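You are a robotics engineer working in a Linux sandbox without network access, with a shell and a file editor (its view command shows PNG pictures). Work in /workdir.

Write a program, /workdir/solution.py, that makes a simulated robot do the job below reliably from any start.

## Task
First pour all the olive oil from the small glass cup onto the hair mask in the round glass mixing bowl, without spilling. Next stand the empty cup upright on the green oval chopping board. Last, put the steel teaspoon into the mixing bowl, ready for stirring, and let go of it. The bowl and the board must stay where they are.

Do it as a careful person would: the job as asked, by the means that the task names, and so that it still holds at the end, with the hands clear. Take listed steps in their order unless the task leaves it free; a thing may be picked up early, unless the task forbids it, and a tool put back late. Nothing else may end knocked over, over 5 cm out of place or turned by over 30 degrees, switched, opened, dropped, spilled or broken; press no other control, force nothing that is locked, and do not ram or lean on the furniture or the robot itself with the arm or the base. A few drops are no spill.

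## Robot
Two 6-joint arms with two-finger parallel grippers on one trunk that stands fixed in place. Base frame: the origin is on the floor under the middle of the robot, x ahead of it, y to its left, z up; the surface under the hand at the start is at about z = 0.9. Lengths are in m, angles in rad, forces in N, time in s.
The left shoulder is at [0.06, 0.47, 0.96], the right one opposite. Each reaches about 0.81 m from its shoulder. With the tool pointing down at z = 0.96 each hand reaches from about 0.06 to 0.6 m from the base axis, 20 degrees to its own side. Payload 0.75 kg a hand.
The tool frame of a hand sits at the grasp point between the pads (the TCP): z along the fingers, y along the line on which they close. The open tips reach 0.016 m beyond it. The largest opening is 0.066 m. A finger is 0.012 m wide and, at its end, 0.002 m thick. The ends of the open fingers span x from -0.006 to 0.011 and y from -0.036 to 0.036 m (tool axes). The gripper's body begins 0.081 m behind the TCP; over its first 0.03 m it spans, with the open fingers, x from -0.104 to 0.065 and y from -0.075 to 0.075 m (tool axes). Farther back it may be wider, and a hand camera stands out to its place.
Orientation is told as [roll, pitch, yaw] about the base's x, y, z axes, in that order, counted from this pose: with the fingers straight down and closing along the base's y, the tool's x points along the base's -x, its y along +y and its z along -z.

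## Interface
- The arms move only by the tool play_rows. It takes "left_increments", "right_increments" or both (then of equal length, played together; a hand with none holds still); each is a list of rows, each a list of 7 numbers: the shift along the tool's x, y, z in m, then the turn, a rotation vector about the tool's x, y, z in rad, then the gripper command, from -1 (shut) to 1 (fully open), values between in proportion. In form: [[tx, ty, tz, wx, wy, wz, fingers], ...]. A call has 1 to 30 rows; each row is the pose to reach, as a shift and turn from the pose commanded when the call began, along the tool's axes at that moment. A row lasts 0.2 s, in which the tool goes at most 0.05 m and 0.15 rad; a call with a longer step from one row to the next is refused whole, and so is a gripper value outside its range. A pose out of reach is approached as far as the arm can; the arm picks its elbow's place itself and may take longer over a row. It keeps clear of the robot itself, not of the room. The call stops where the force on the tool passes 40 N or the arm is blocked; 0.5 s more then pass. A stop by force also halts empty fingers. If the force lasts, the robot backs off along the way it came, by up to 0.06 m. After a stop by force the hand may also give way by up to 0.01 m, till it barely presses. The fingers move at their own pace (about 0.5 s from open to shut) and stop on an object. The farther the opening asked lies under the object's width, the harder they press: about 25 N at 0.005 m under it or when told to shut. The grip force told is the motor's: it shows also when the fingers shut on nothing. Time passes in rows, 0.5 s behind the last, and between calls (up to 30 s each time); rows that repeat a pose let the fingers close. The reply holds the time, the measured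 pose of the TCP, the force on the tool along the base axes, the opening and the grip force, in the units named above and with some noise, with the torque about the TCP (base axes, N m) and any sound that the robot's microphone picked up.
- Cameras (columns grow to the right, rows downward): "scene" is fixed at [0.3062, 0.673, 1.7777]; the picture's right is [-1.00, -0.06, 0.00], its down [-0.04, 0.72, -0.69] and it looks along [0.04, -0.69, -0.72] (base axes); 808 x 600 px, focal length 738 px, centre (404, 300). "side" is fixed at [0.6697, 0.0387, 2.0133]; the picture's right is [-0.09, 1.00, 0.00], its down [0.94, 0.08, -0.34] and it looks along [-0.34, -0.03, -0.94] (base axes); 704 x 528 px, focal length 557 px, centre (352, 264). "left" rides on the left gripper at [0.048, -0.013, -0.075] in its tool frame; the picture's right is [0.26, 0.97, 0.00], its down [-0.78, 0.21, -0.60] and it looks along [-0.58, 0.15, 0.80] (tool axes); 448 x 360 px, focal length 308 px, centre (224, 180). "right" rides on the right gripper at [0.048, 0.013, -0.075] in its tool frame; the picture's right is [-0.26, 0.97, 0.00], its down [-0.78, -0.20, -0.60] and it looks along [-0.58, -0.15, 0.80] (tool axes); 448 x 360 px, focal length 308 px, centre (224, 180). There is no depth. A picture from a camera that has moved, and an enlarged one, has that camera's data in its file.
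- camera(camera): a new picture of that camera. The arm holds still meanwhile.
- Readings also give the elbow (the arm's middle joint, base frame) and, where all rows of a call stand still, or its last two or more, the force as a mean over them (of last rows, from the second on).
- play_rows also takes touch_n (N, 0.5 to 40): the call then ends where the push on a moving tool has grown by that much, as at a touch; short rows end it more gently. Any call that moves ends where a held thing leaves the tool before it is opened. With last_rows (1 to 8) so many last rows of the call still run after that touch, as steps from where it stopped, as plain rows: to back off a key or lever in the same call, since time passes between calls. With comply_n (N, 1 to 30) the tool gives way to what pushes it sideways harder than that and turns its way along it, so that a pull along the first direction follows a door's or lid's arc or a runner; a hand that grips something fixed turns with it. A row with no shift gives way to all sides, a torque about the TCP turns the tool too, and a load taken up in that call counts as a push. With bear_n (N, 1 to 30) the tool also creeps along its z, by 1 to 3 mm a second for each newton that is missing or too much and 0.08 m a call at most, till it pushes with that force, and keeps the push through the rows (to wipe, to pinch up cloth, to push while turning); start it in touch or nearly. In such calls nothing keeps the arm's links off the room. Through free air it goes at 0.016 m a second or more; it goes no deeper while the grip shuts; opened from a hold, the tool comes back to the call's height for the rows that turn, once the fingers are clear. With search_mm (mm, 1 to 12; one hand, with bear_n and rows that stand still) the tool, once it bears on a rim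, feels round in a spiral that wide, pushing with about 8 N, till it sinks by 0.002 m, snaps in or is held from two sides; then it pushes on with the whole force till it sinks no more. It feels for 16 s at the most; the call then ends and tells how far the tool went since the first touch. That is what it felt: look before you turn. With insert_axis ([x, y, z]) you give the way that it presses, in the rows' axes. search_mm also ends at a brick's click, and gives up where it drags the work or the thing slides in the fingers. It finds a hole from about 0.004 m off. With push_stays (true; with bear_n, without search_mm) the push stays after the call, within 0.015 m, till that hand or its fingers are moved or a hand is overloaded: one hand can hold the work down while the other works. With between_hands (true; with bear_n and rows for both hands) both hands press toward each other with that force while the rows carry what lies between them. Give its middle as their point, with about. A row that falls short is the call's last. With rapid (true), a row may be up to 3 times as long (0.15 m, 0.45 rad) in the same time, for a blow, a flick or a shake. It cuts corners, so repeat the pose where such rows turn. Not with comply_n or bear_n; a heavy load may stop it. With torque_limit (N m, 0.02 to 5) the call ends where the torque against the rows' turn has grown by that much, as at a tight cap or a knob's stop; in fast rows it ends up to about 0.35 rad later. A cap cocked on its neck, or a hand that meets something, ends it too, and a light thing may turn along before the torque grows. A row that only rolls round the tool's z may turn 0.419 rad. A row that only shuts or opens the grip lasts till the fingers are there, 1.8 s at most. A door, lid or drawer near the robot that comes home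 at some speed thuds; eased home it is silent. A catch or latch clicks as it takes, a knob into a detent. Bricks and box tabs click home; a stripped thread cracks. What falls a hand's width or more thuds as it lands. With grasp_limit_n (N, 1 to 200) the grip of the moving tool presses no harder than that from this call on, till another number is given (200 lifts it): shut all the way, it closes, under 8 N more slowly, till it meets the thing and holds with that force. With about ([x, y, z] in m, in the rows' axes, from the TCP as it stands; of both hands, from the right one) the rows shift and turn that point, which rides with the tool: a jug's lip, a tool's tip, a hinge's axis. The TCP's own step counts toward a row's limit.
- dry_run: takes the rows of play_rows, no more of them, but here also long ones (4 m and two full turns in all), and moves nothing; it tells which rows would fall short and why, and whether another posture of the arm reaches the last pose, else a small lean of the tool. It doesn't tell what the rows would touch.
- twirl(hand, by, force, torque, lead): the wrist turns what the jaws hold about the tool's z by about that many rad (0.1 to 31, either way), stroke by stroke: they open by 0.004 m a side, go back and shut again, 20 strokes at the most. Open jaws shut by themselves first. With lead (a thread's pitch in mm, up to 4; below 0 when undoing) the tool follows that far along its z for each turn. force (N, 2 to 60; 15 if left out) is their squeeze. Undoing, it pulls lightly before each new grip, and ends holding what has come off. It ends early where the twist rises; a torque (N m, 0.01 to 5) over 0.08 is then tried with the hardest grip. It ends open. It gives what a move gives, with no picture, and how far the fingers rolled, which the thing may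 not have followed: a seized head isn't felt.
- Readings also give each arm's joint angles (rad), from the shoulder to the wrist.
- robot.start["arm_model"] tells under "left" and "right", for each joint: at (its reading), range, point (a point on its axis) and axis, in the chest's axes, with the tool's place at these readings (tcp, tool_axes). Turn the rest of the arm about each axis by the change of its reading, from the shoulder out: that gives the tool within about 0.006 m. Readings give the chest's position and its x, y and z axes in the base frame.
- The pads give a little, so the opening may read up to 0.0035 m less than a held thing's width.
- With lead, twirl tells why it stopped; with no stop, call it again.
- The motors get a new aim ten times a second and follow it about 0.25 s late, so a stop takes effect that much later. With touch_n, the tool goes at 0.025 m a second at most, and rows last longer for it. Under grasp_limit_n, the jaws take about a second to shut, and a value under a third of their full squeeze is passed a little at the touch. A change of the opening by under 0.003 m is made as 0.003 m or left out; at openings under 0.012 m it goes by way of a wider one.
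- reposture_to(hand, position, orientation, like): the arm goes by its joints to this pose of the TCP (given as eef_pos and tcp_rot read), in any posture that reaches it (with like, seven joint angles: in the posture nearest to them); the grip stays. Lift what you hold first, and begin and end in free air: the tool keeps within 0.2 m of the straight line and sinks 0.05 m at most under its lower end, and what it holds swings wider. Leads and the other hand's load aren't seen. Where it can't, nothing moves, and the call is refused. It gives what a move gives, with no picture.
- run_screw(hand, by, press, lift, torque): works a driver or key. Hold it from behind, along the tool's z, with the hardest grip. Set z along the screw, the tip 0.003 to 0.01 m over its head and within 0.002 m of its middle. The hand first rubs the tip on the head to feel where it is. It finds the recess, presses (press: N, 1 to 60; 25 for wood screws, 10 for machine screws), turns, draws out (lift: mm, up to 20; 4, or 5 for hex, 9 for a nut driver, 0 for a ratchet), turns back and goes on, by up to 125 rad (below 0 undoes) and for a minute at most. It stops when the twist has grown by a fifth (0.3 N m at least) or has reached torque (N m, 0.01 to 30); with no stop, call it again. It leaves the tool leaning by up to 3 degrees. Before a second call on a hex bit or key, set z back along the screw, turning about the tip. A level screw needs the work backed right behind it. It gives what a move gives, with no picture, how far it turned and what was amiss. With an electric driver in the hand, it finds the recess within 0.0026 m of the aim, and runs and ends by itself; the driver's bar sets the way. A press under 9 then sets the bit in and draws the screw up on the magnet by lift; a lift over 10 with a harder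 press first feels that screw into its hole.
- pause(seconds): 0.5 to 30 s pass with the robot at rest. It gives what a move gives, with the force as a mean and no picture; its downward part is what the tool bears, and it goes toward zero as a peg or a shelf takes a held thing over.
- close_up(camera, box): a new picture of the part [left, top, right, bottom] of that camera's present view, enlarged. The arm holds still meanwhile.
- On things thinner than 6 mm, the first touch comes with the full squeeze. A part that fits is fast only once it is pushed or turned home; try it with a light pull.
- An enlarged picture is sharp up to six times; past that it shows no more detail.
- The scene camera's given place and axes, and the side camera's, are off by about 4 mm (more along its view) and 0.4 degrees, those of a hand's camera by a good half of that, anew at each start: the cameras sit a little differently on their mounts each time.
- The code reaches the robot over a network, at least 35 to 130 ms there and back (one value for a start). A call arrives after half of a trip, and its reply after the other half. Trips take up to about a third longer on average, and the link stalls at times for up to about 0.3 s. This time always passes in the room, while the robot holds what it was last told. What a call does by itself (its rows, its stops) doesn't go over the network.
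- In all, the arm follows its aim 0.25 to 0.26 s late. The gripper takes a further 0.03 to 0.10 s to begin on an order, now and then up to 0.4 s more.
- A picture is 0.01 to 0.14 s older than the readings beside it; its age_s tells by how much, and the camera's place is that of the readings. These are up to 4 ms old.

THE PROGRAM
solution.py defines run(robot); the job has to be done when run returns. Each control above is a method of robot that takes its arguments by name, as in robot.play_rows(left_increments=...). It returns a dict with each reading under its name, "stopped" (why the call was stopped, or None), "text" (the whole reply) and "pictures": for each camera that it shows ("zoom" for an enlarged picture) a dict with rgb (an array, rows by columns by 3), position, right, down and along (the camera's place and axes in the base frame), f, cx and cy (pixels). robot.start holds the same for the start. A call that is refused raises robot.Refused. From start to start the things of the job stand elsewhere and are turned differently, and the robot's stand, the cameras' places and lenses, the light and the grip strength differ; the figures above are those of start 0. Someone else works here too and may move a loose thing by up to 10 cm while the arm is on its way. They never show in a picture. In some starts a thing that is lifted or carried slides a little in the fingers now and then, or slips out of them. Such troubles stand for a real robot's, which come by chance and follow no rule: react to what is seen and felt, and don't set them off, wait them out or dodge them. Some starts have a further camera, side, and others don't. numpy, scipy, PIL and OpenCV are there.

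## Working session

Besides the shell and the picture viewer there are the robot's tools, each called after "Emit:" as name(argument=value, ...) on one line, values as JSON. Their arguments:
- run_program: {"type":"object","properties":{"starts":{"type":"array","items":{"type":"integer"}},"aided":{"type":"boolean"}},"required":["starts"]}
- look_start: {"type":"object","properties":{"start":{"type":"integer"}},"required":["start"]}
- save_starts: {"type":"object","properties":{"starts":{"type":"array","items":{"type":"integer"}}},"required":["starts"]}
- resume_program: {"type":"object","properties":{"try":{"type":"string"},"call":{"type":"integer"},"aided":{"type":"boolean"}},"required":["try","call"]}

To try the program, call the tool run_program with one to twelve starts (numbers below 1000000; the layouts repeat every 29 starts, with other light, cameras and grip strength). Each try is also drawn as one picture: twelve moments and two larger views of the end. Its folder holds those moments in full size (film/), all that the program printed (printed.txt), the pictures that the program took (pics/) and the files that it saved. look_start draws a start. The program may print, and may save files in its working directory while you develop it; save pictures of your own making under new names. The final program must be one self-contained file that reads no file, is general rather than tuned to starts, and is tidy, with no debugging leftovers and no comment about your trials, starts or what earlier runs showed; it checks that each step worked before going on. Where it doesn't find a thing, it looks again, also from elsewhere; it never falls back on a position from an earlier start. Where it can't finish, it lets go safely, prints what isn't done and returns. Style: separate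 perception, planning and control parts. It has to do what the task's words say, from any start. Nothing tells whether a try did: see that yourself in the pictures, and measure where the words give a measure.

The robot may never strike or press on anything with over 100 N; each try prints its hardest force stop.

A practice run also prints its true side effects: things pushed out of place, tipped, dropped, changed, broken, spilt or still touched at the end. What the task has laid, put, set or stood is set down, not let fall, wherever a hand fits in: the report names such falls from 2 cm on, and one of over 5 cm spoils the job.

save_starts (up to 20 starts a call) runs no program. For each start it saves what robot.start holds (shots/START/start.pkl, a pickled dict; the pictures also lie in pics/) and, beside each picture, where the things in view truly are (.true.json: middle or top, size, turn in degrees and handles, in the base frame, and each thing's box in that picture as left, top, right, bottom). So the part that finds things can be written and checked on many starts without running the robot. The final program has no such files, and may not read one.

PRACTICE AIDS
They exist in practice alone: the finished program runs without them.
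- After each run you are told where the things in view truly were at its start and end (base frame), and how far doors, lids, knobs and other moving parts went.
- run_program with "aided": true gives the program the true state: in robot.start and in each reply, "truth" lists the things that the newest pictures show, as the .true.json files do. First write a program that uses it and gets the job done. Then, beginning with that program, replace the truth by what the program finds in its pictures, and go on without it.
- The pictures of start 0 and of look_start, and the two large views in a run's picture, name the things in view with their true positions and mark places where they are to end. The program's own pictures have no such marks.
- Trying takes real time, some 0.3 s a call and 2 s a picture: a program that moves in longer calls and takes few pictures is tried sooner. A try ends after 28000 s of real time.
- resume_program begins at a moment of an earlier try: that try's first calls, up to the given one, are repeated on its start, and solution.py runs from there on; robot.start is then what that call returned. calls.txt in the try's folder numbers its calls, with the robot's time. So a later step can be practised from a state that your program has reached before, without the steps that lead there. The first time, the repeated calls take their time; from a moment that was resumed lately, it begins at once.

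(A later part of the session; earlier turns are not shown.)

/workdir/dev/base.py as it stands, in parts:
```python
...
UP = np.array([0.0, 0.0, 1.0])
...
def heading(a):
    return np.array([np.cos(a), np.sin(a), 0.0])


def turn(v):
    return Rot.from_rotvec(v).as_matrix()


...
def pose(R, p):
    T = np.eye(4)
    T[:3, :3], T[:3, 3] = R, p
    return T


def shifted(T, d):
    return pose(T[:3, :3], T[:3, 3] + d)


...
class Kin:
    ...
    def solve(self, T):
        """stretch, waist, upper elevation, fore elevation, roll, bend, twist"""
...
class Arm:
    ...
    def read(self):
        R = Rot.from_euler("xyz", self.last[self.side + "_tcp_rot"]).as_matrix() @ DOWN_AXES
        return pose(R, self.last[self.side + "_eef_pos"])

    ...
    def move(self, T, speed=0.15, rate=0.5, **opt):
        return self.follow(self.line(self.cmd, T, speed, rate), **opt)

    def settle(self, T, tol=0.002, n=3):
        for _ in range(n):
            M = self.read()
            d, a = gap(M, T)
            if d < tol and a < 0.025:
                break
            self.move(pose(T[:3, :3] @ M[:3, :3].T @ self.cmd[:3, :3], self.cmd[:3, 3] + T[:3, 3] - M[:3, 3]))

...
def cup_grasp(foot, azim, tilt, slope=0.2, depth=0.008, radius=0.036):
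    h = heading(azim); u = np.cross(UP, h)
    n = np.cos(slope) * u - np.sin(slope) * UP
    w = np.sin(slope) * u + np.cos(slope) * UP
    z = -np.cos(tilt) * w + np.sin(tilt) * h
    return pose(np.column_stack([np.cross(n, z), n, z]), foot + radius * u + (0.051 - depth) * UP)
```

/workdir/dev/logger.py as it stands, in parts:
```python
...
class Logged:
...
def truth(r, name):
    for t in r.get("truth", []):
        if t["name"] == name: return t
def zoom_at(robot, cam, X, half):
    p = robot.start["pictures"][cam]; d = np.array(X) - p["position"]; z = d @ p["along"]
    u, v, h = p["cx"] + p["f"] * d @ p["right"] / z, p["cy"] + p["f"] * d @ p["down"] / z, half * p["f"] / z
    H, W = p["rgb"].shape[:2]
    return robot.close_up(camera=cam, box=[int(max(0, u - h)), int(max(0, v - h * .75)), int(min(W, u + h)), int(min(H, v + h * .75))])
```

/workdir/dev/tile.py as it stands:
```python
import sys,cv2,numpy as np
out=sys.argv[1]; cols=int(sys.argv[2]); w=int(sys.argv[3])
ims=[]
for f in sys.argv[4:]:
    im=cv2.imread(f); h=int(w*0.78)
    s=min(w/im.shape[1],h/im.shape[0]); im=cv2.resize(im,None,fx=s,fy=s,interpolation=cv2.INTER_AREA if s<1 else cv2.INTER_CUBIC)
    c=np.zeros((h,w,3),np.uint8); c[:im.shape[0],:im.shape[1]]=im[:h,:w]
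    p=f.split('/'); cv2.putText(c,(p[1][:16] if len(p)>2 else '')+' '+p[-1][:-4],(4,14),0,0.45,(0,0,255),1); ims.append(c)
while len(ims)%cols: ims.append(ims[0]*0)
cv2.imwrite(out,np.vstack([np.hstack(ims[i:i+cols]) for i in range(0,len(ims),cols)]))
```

View /workdir/dev/t.png

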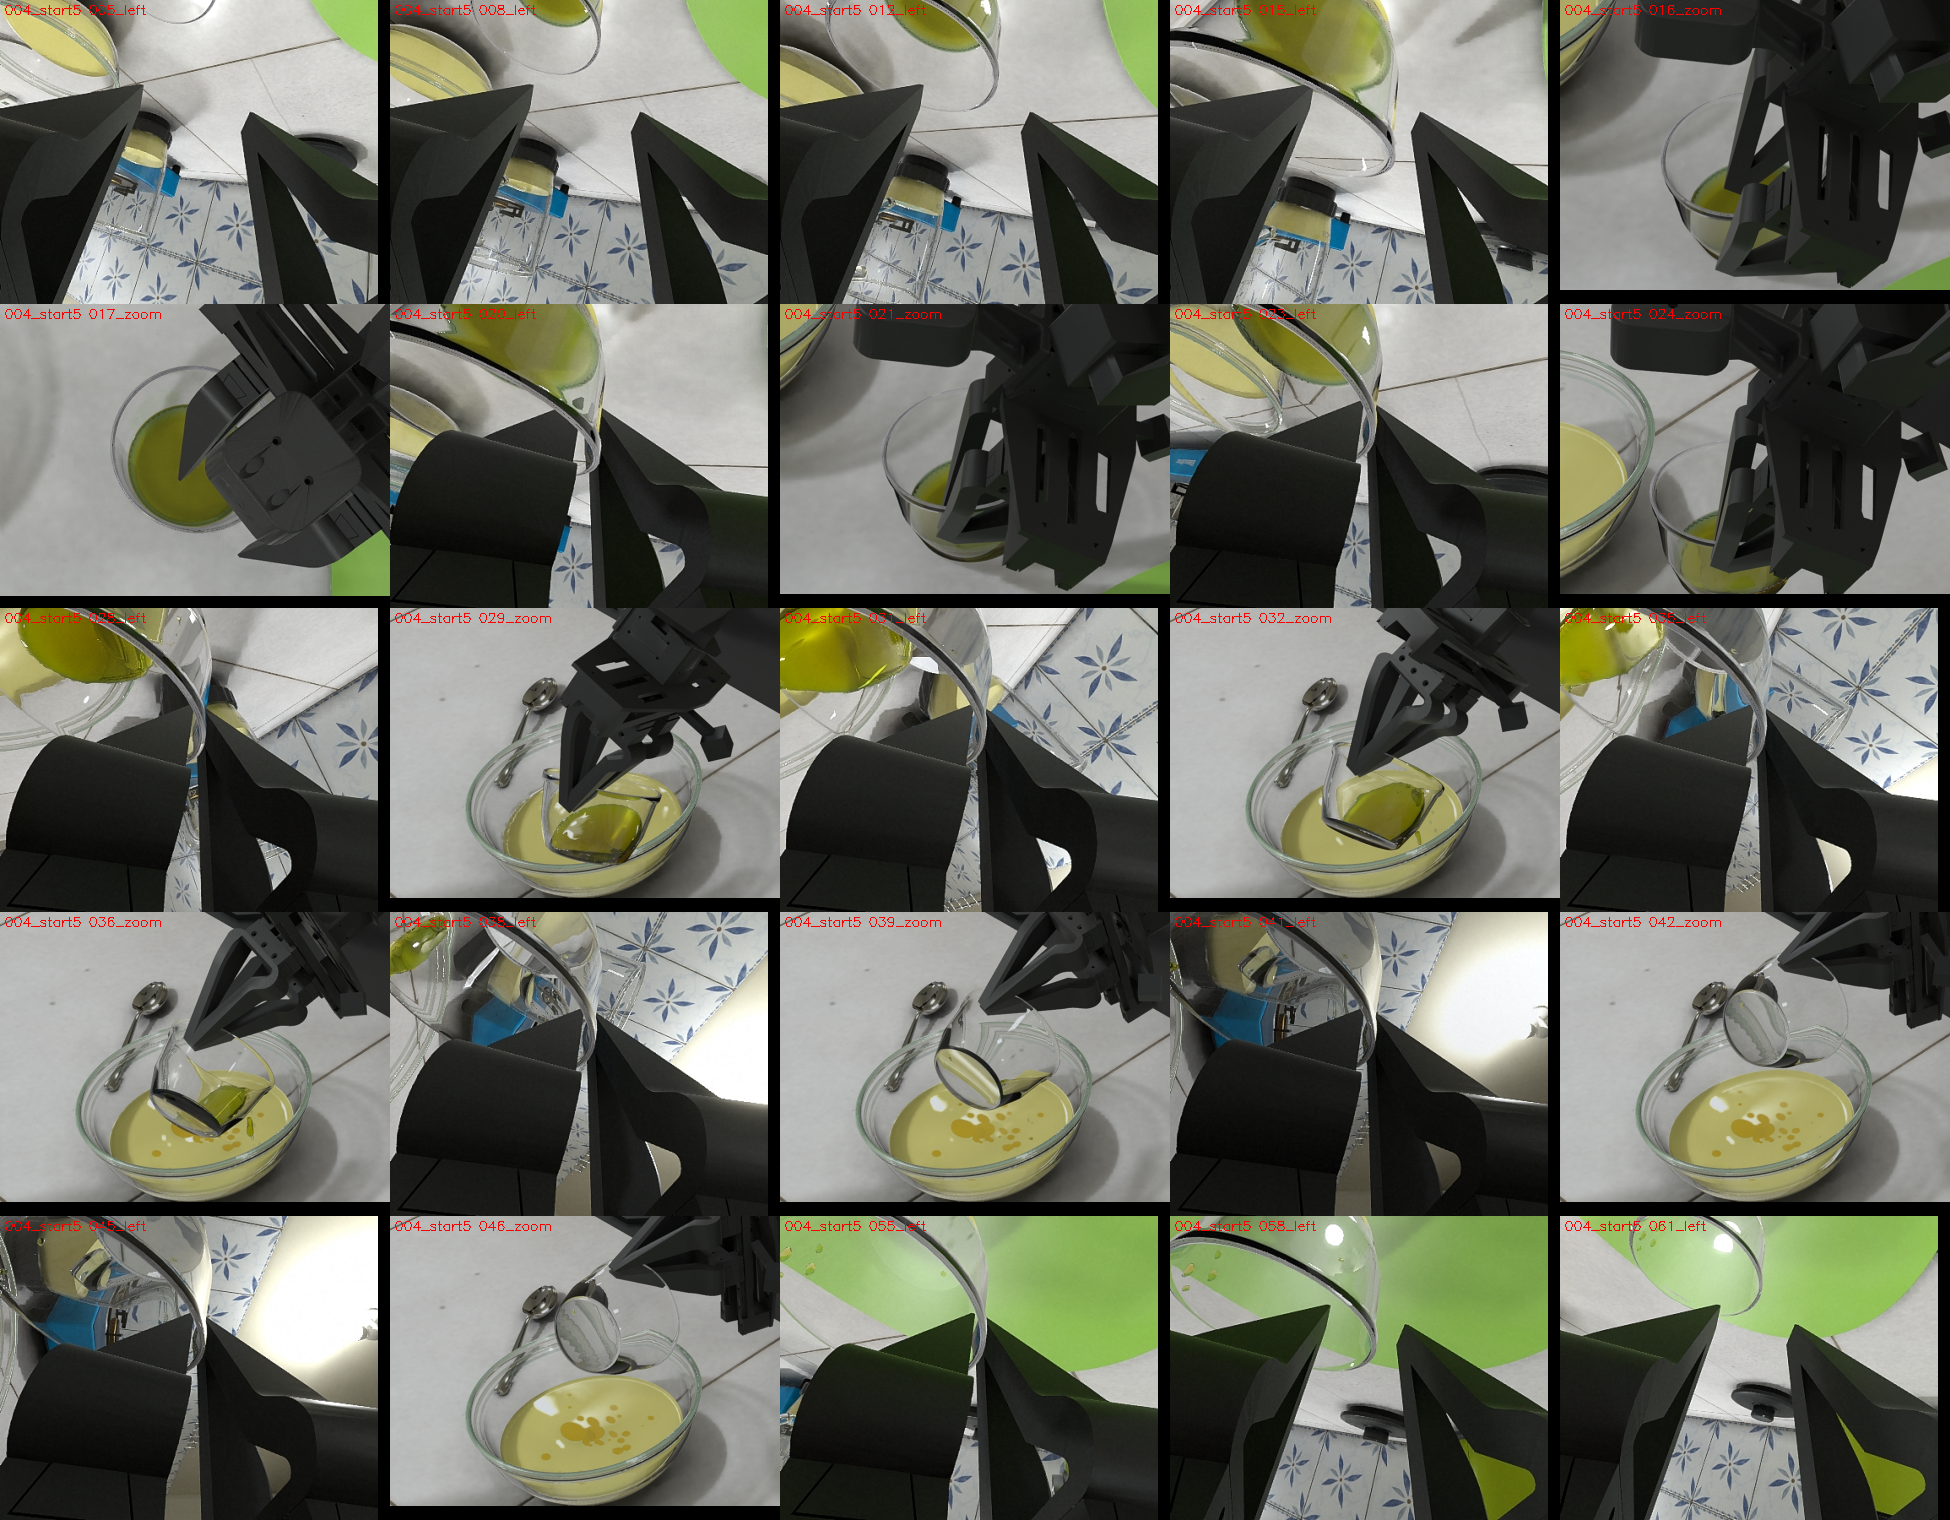

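```bash
cd /workdir; cat runs/004_start5/calls.txt | sed -n 17,26p; python3 -c "
import pickle,numpy as np
np.set_printoptions(precision=3,suppress=True,linewidth=200)
L=pickle.load(open('runs/004_start5/log.pkl','rb'))
for i in [19,22,23,42,43]:
    print(i,L[i]['call'],len(L[i]['kw']['left_increments']),np.array(L[i]['kw']['left_increments'][-1])); print('\n'.join(l for l in L[i]['text'].split('\n') if not l.startswith('right') and not l.startswith('chest')))
"
```

```text
17 15.8 s camera
18 15.8 s close_up
19 18.6 s play_rows
20 18.7 s camera
21 18.8 s close_up
22 21.4 s play_rows
23 23.3 s play_rows
24 23.4 s camera
25 23.5 s close_up
26 25.5 s play_rows
19 play_rows 11 [-0.063 -0.022 -0.087  0.    -0.     0.    -1.   ]
t: 18.6
left_eef_pos: [0.4593, 0.1158, 1.0329]
left_tcp_rot: [-0.237, -0.564, -0.656]
left_contact_force: [-0.1, 1.9, -9.9]
left_torque: [-0.25, -0.21, 0.11]
left_grip_width: 0.0038
left_gripper_force: 21.2
left_joint angles: [0.634, 0.248, 0.0, 1.454, 0.319, 0.906, -0.222]
left_elbow: [0.1659, 0.3919, 1.2361]
left joints allow a turn about the tool's z of: [2.793, -3.142]
22 play_rows 16 [-0.143 -0.071  0.126  0.295  0.115  0.425 -1.   ]
t: 21.4
left_eef_pos: [0.5096, 0.0049, 1.0548]
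left_tcp_rot: [-0.222, -0.609, -0.974]
left_contact_force: [-0.2, 0.6, 2.7]
left_torque: [0.0, -0.17, 0.1]
left_grip_width: 0.0038
left_gripper_force: 20.9
left_joint angles: [0.688, 0.873, 0.0, 0.332, 0.382, 1.415, -0.316]
left_elbow: [0.2667, 0.3, 1.1068]
left hand out of reach, approached as far as the arm can: row 10 (row 10: the arm is stretched; short by 0.016 m and 0.035 rad)
left joints allow a turn about the tool's z of: [2.793, -3.316]
23 play_rows 7 [-0.012 -0.014 -0.017 -0.499  0.001  0.353 -1.   ]
t: 23.3
left_eef_pos: [0.5017, -0.0042, 1.0473]
left_tcp_rot: [0.466, -0.517, -1.372]
left_contact_force: [22.7, -26.7, 6.8]
left_torque: [0.24, 0.3, 0.04]
left_grip_width: 0.0038
left_gripper_force: 21.1
left_joint angles: [0.878, 0.654, 0.0, 0.782, -0.216, 1.058, -0.326]
left_elbow: [0.207, 0.2931, 1.1621]
left joints allow a turn about the tool's z of: [2.618, -3.316]
42 play_rows 20 [ 0.299  0.067 -0.235 -0.294 -0.101 -0.416 -1.   ]
t: 44.9
left_eef_pos: [0.4038, 0.374, 1.0523]
left_tcp_rot: [-0.241, -0.593, -0.457]
left_contact_force: [14.1, -2.0, 2.6]
left_torque: [0.17, -0.24, 0.2]
left_grip_width: 0.0029
left_gripper_force: 21.4
left_joint angles: [0.019, -0.288, 0.0, 2.03, 0.552, 1.023, -0.717]
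left_elbow: [0.0318, 0.4709, 1.2649]
left joints allow a turn about the tool's z of: [2.269, -3.665]
43 play_rows 5 [ 0.051  0.018  0.072 -0.    -0.    -0.    -1.   ]
t: 46.4
left_eef_pos: [0.4003, 0.3748, 0.9723]
left_tcp_rot: [-0.232, -0.614, -0.47]
left_contact_force: [2.5, 0.0, 7.9]
left_torque: [0.07, 0.22, -0.26]
left_grip_width: 0.0029
left_gripper_force: 21.4
left_joint angles: [0.014, -0.218, 0.0, 2.255, 0.707, 0.771, -0.965]
left_elbow: [0.0529, 0.4699, 1.2658]
left joints allow a turn about the tool's z of: [2.094, -4.014]
```

```bash
cd /workdir; cat > dev/camerr.py <<'E'
import pickle,json
exec(open('dev/base.py').read())
np.set_printoptions(precision=1,suppress=True,linewidth=200)
def proj(p,X,w=np.zeros(3),dp=np.zeros(3),about=None):
    R=turn(w)@np.array([p['right'],p['down'],p['along']]).T
    o=p['position'] if about is None else about+turn(w)@(p['position']-about)
    d=(np.array(X)-o-dp)@R
    return np.stack([p['cx']+p['f']*d[...,0]/d[...,2],p['cy']+p['f']*d[...,1]/d[...,2]],-1)
for s in range(24):
    d=pickle.load(open(f'shots/{s}/start.pkl','rb')); out=f'{s:2d} '
    for cam in ['left','right']:
        p=d['pictures'][cam]; T=json.load(open(f'shots/{s}/pics/000_{cam}.true.json'))['things']
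        X=[];U=[]
        for t in T:
            b=t.get('box')
            if b and 'centre' in t and b[0]>0 and b[1]>0 and b[2]<448 and b[3]<360 and max(b[2]-b[0],b[3]-b[1])<130: X.append(t['centre']);U.append([(b[0]+b[2])/2,(b[1]+b[3])/2])
        if len(X)<2: out+=' none '; continue
        X=np.array(X);U=np.array(U)
        r=least_squares(lambda w:(proj(p,X,w,about=np.array(d[cam+'_eef_pos']))-U).ravel(),np.zeros(3))
        out+=f'{cam} n={len(X)} rot {np.degrees(r.x)} rms {np.sqrt((r.fun**2).mean()):.1f}   '
    print(out)
E
python3 dev/camerr.py
```

```text
 0 left n=7 rot [-0.3 -0.3  0.7] rms 1.1   right n=4 rot [-4.   3.3 -2.1] rms 2.8   
 1 left n=6 rot [0.1 0.2 4.2] rms 0.5   right n=3 rot [-0.9 -3.2 -5.6] rms 1.4   
 2 left n=5 rot [-4.8 -1.6 -0.5] rms 2.5   right n=2 rot [-0.  -0.6 -1.5] rms 0.2   
 3 left n=6 rot [-1.9 -1.3  2.8] rms 0.5   right n=2 rot [-0.7  1.  -1.3] rms 1.1   
 4 left n=5 rot [1.2 0.3 2.6] rms 0.6   right n=3 rot [ 1.8 -1.7 -4.8] rms 8.4   
 5 left n=7 rot [ 3.1 -2.2  0.1] rms 0.6   right n=3 rot [-2.3 -0.5 -5.7] rms 1.6   
 6 left n=5 rot [ 0.4 -0.4 -2.6] rms 3.4   right n=2 rot [ 0.9 -0.6 -1.8] rms 0.2   
 7 left n=6 rot [-1.  -0.1  1.1] rms 0.9   right n=2 rot [-3.8 -2.5  1. ] rms 0.6   
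 8 left n=4 rot [-0.4  0.4 -4.7] rms 0.6   right n=3 rot [ 8.4  0.5 -4.6] rms 9.0   
 9 left n=5 rot [1.6 1.5 1.5] rms 0.6   right n=2 rot [-2.4 -0.5 -0.5] rms 0.6   
10 left n=6 rot [ 0.4  0.5 -0.5] rms 0.6   right n=3 rot [ 0.5  1.7 -3.7] rms 4.4   
11 left n=5 rot [-3.4 -3.5  2.5] rms 2.5   right n=2 rot [-0.8  0.5 -2. ] rms 0.5   
12 left n=5 rot [-2.7  1.1 -4.6] rms 0.7   right n=2 rot [ 1.7 -0.4  3.7] rms 0.0   
13 left n=6 rot [ 1.2 -1.6  0.5] rms 0.8   right n=2 rot [-2.9 -0.6 -1.9] rms 0.8   
14 left n=2 rot [ 2.8 -2.8 -0.5] rms 0.1   right n=3 rot [-2.1  0.5 -0.3] rms 1.5   
15 left n=8 rot [ 2.1 -0.2  1.8] rms 2.0   right n=2 rot [ 0.5 -0.2  1.8] rms 3.3   
16 left n=5 rot [-1.6 -0.9  1. ] rms 1.0   right n=2 rot [ 0.8 -0.9  0.5] rms 0.6   
17 left n=6 rot [ 1.6 -1.4  4.4] rms 0.7   right n=2 rot [ 2.3  0.7 -2.3] rms 0.4   
18 left n=8 rot [1.3 0.7 2.8] rms 0.6    none 
19 left n=5 rot [-0.6  0.6  2.7] rms 0.7   right n=2 rot [-0.3  1.3 -1.4] rms 0.1   
20 left n=5 rot [ 0.5 -1.  -1.3] rms 1.2   right n=2 rot [1.8 0.9 0.9] rms 0.1   
21 left n=5 rot [ 1.7  0.7 -0.5] rms 0.9   right n=2 rot [-2.3  1.1 -2.7] rms 0.3   
22 left n=5 rot [-1.  -1.3  1.3] rms 1.1   right n=2 rot [-3.6  0.7  0.2] rms 1.2   
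23 left n=6 rot [-3.   0.   0.6] rms 0.5   right n=2 rot [ 0.8 -1.  -0.4] rms 0.0   
```

```bash
cd /workdir; python3 dev/tile.py dev/t.png 2 896 runs/004_start5/pics/0{12,15,23,55}_left.png
```

```text
(no output)
```

View /workdir/dev/t.png

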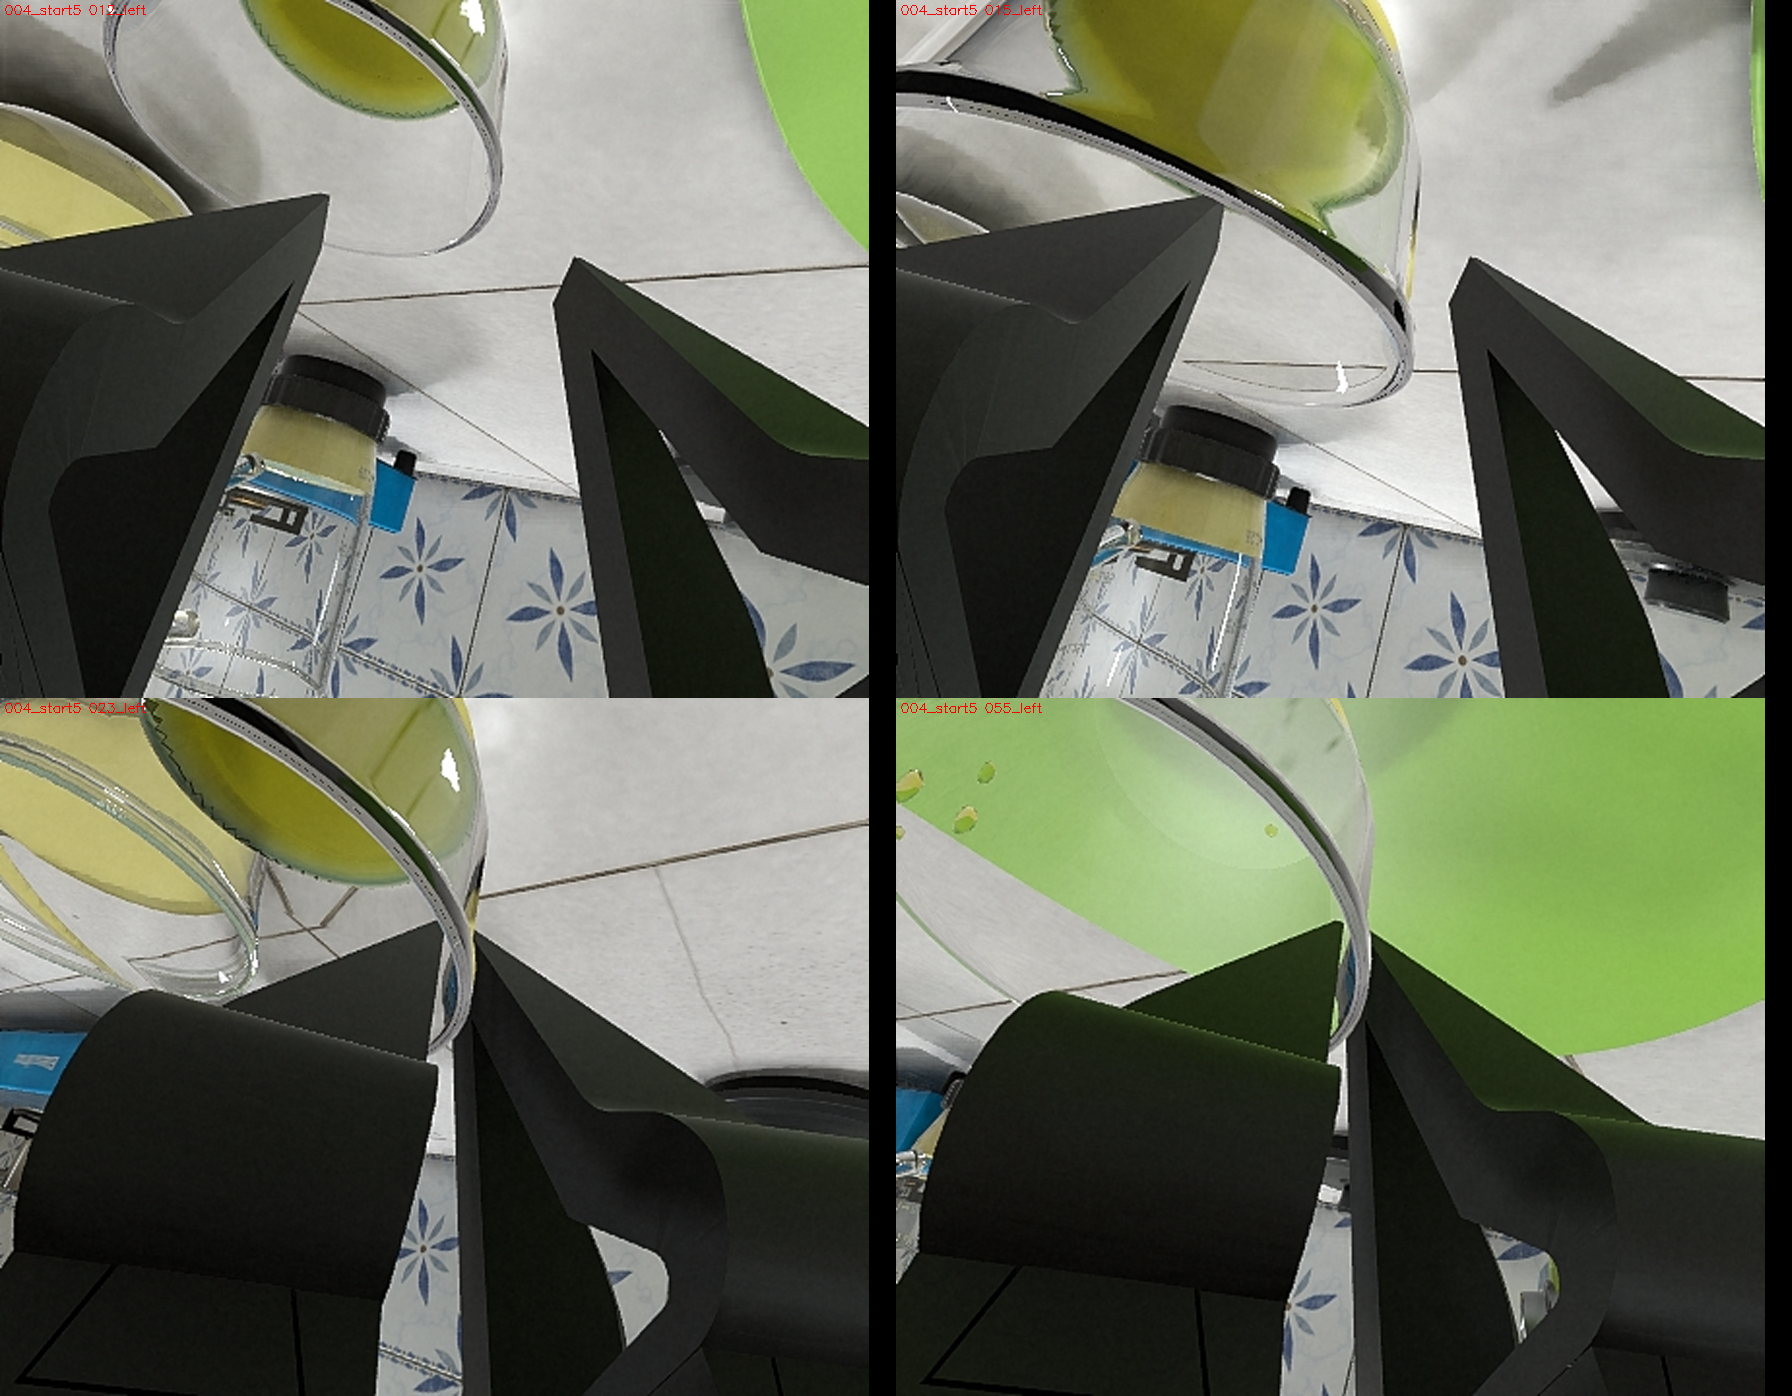

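```bash
cd /workdir; python3 -c "
import pickle
L=pickle.load(open('runs/004_start5/log.pkl','rb'))
print(L[7]['call'],L[7]['truth'][:3]); print(L[7].keys()); print(L[7]['text'][:300])
"
cat > dev/exp2.py <<'E'
def view_pose(target, azim, pitch, dist, off=0.42, flip=False):
    h = heading(azim); y = np.cross(UP, h); z = -np.cos(pitch) * UP + np.sin(pitch) * h
    if flip: y = -y
    R = np.column_stack([np.cross(y, z), y, z])
    return pose(R, target - R @ np.array([0.048 - dist * np.sin(off), 0, -0.075 + dist * np.cos(off)]))
def run(robot):
    robot = Logged(robot)
    L = Arm(robot, "left"); Rr = Arm(robot, "right")
    def go(A, T, tag, speed=.2):
        q = A.kin.solve(T)
        if q[0] > .595: print(tag, "skip", q[0]); return
        A.move(T, speed=speed, rate=.7)
        if "out of reach" in A.last["text"]: print("OOR"); A.cmd = A.read()
        A.settle(T, tol=.003, n=1)
        robot.camera(camera=A.side); robot.log[-1]["tag"] = tag
        print(tag, len(robot.log) - 1, q.round(2), (A.read()[:3, 3] - T[:3, 3]).round(4))
    c = np.array(truth(robot.start, "small glass cup")["centre"]); c[2] = .9
    b = np.array(truth(robot.start, "glass mixing bowl")["centre"]); b[2] = .9
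    sp = truth(robot.start, "teaspoon"); s = np.array(sp["centre"]); hd = np.array(sp["handles"][0])
    for X, half in [(c + UP * .03, .09), (b + UP * .05, .14), (s, .12)]:
        zoom_at(robot, "scene", X, half); robot.log[-1]["tag"] = "zoom"
    home = L.cmd
    az = np.arctan2(*(c - L.kin.shoulder)[1::-1])
    G = cup_grasp(c, az, np.radians(30))
    go(L, view_pose(c + UP * .04, az, .35, .30), "cup_far")
    go(L, view_pose(c + UP * .04, az, .30, .19), "cup_steep")
    go(L, pose(G[:3, :3], c + UP * .045 - G[:3, :3] @ [-.02, -.01, .085]), "cup_look")
    go(L, shifted(G, -.045 * G[:3, 2] + .01 * G[:3, 0] + UP * .005), "cup_near", .08)
    go(L, shifted(G, UP * .12 - .06 * heading(az)), "cup_up")
    az = np.arctan2(*(b - L.kin.shoulder)[1::-1])
    go(L, view_pose(b + UP * .06, az, .45, .28), "bowl_left")
    L.move(home, speed=.25)
    az = np.arctan2(*(s - Rr.kin.shoulder)[1::-1])
    go(Rr, view_pose(s, az, .1, .28), "spoon_far")
    ya = np.radians(sp["yaw"]); ya += np.pi * (heading(ya) @ (s - hd) < 0)
    tw = (ya + np.pi - az + np.pi) % (2 * np.pi) - np.pi; tw = np.clip(tw, -2.8, 2.8)
    mid = view_pose(s, az + tw / 2, 0, .25); Rr.move(pose(mid[:3, :3], s + UP * .15), speed=.2, rate=.7)
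    go(Rr, view_pose(s, az + tw, 0, .22), "spoon_look")
    go(Rr, pose(Rr.cmd[:3, :3], hd + UP * .065), "spoon_near", .1)
    Rr.move(pose(Rr.cmd[:3, :3], s + UP * .17)); Rr.move(pose(mid[:3, :3], s + UP * .18), speed=.2, rate=.7)
    az = np.arctan2(*(b - Rr.kin.shoulder)[1::-1])
    go(Rr, view_pose(b + UP * .06, az, .35, .28), "bowl_right")
    go(Rr, view_pose(b + UP * .06, az, .7, .24, .35), "bowl_right2")
    robot.pause(seconds=.5)
E
cat dev/base.py dev/logger.py dev/exp2.py > solution.py
```

```text
camera [{'name': 'small glass cup', 'centre': [0.43, 0.095, 0.925], 'size': [0.079, 0.077, 0.051], 'yaw': 104.0, 'tilt': 0, 'foot_top_z': [0.9, 0.951]}, {'name': 'glass mixing bowl', 'centre': [0.446, -0.093, 0.936], 'size': [0.168, 0.166, 0.071], 'yaw': 86.0, 'tilt': 0, 'foot_top_z': [0.9, 0.971]}, {'name': 'green chopping board', 'top': [0.485, 0.29, 0.905], 'size': [0.18, 0.16], 'yaw': 0.0}]
dict_keys(['stopped', 'taken', 'truth', 'pictures', 'call', 'kw', 'text'])
taken
```

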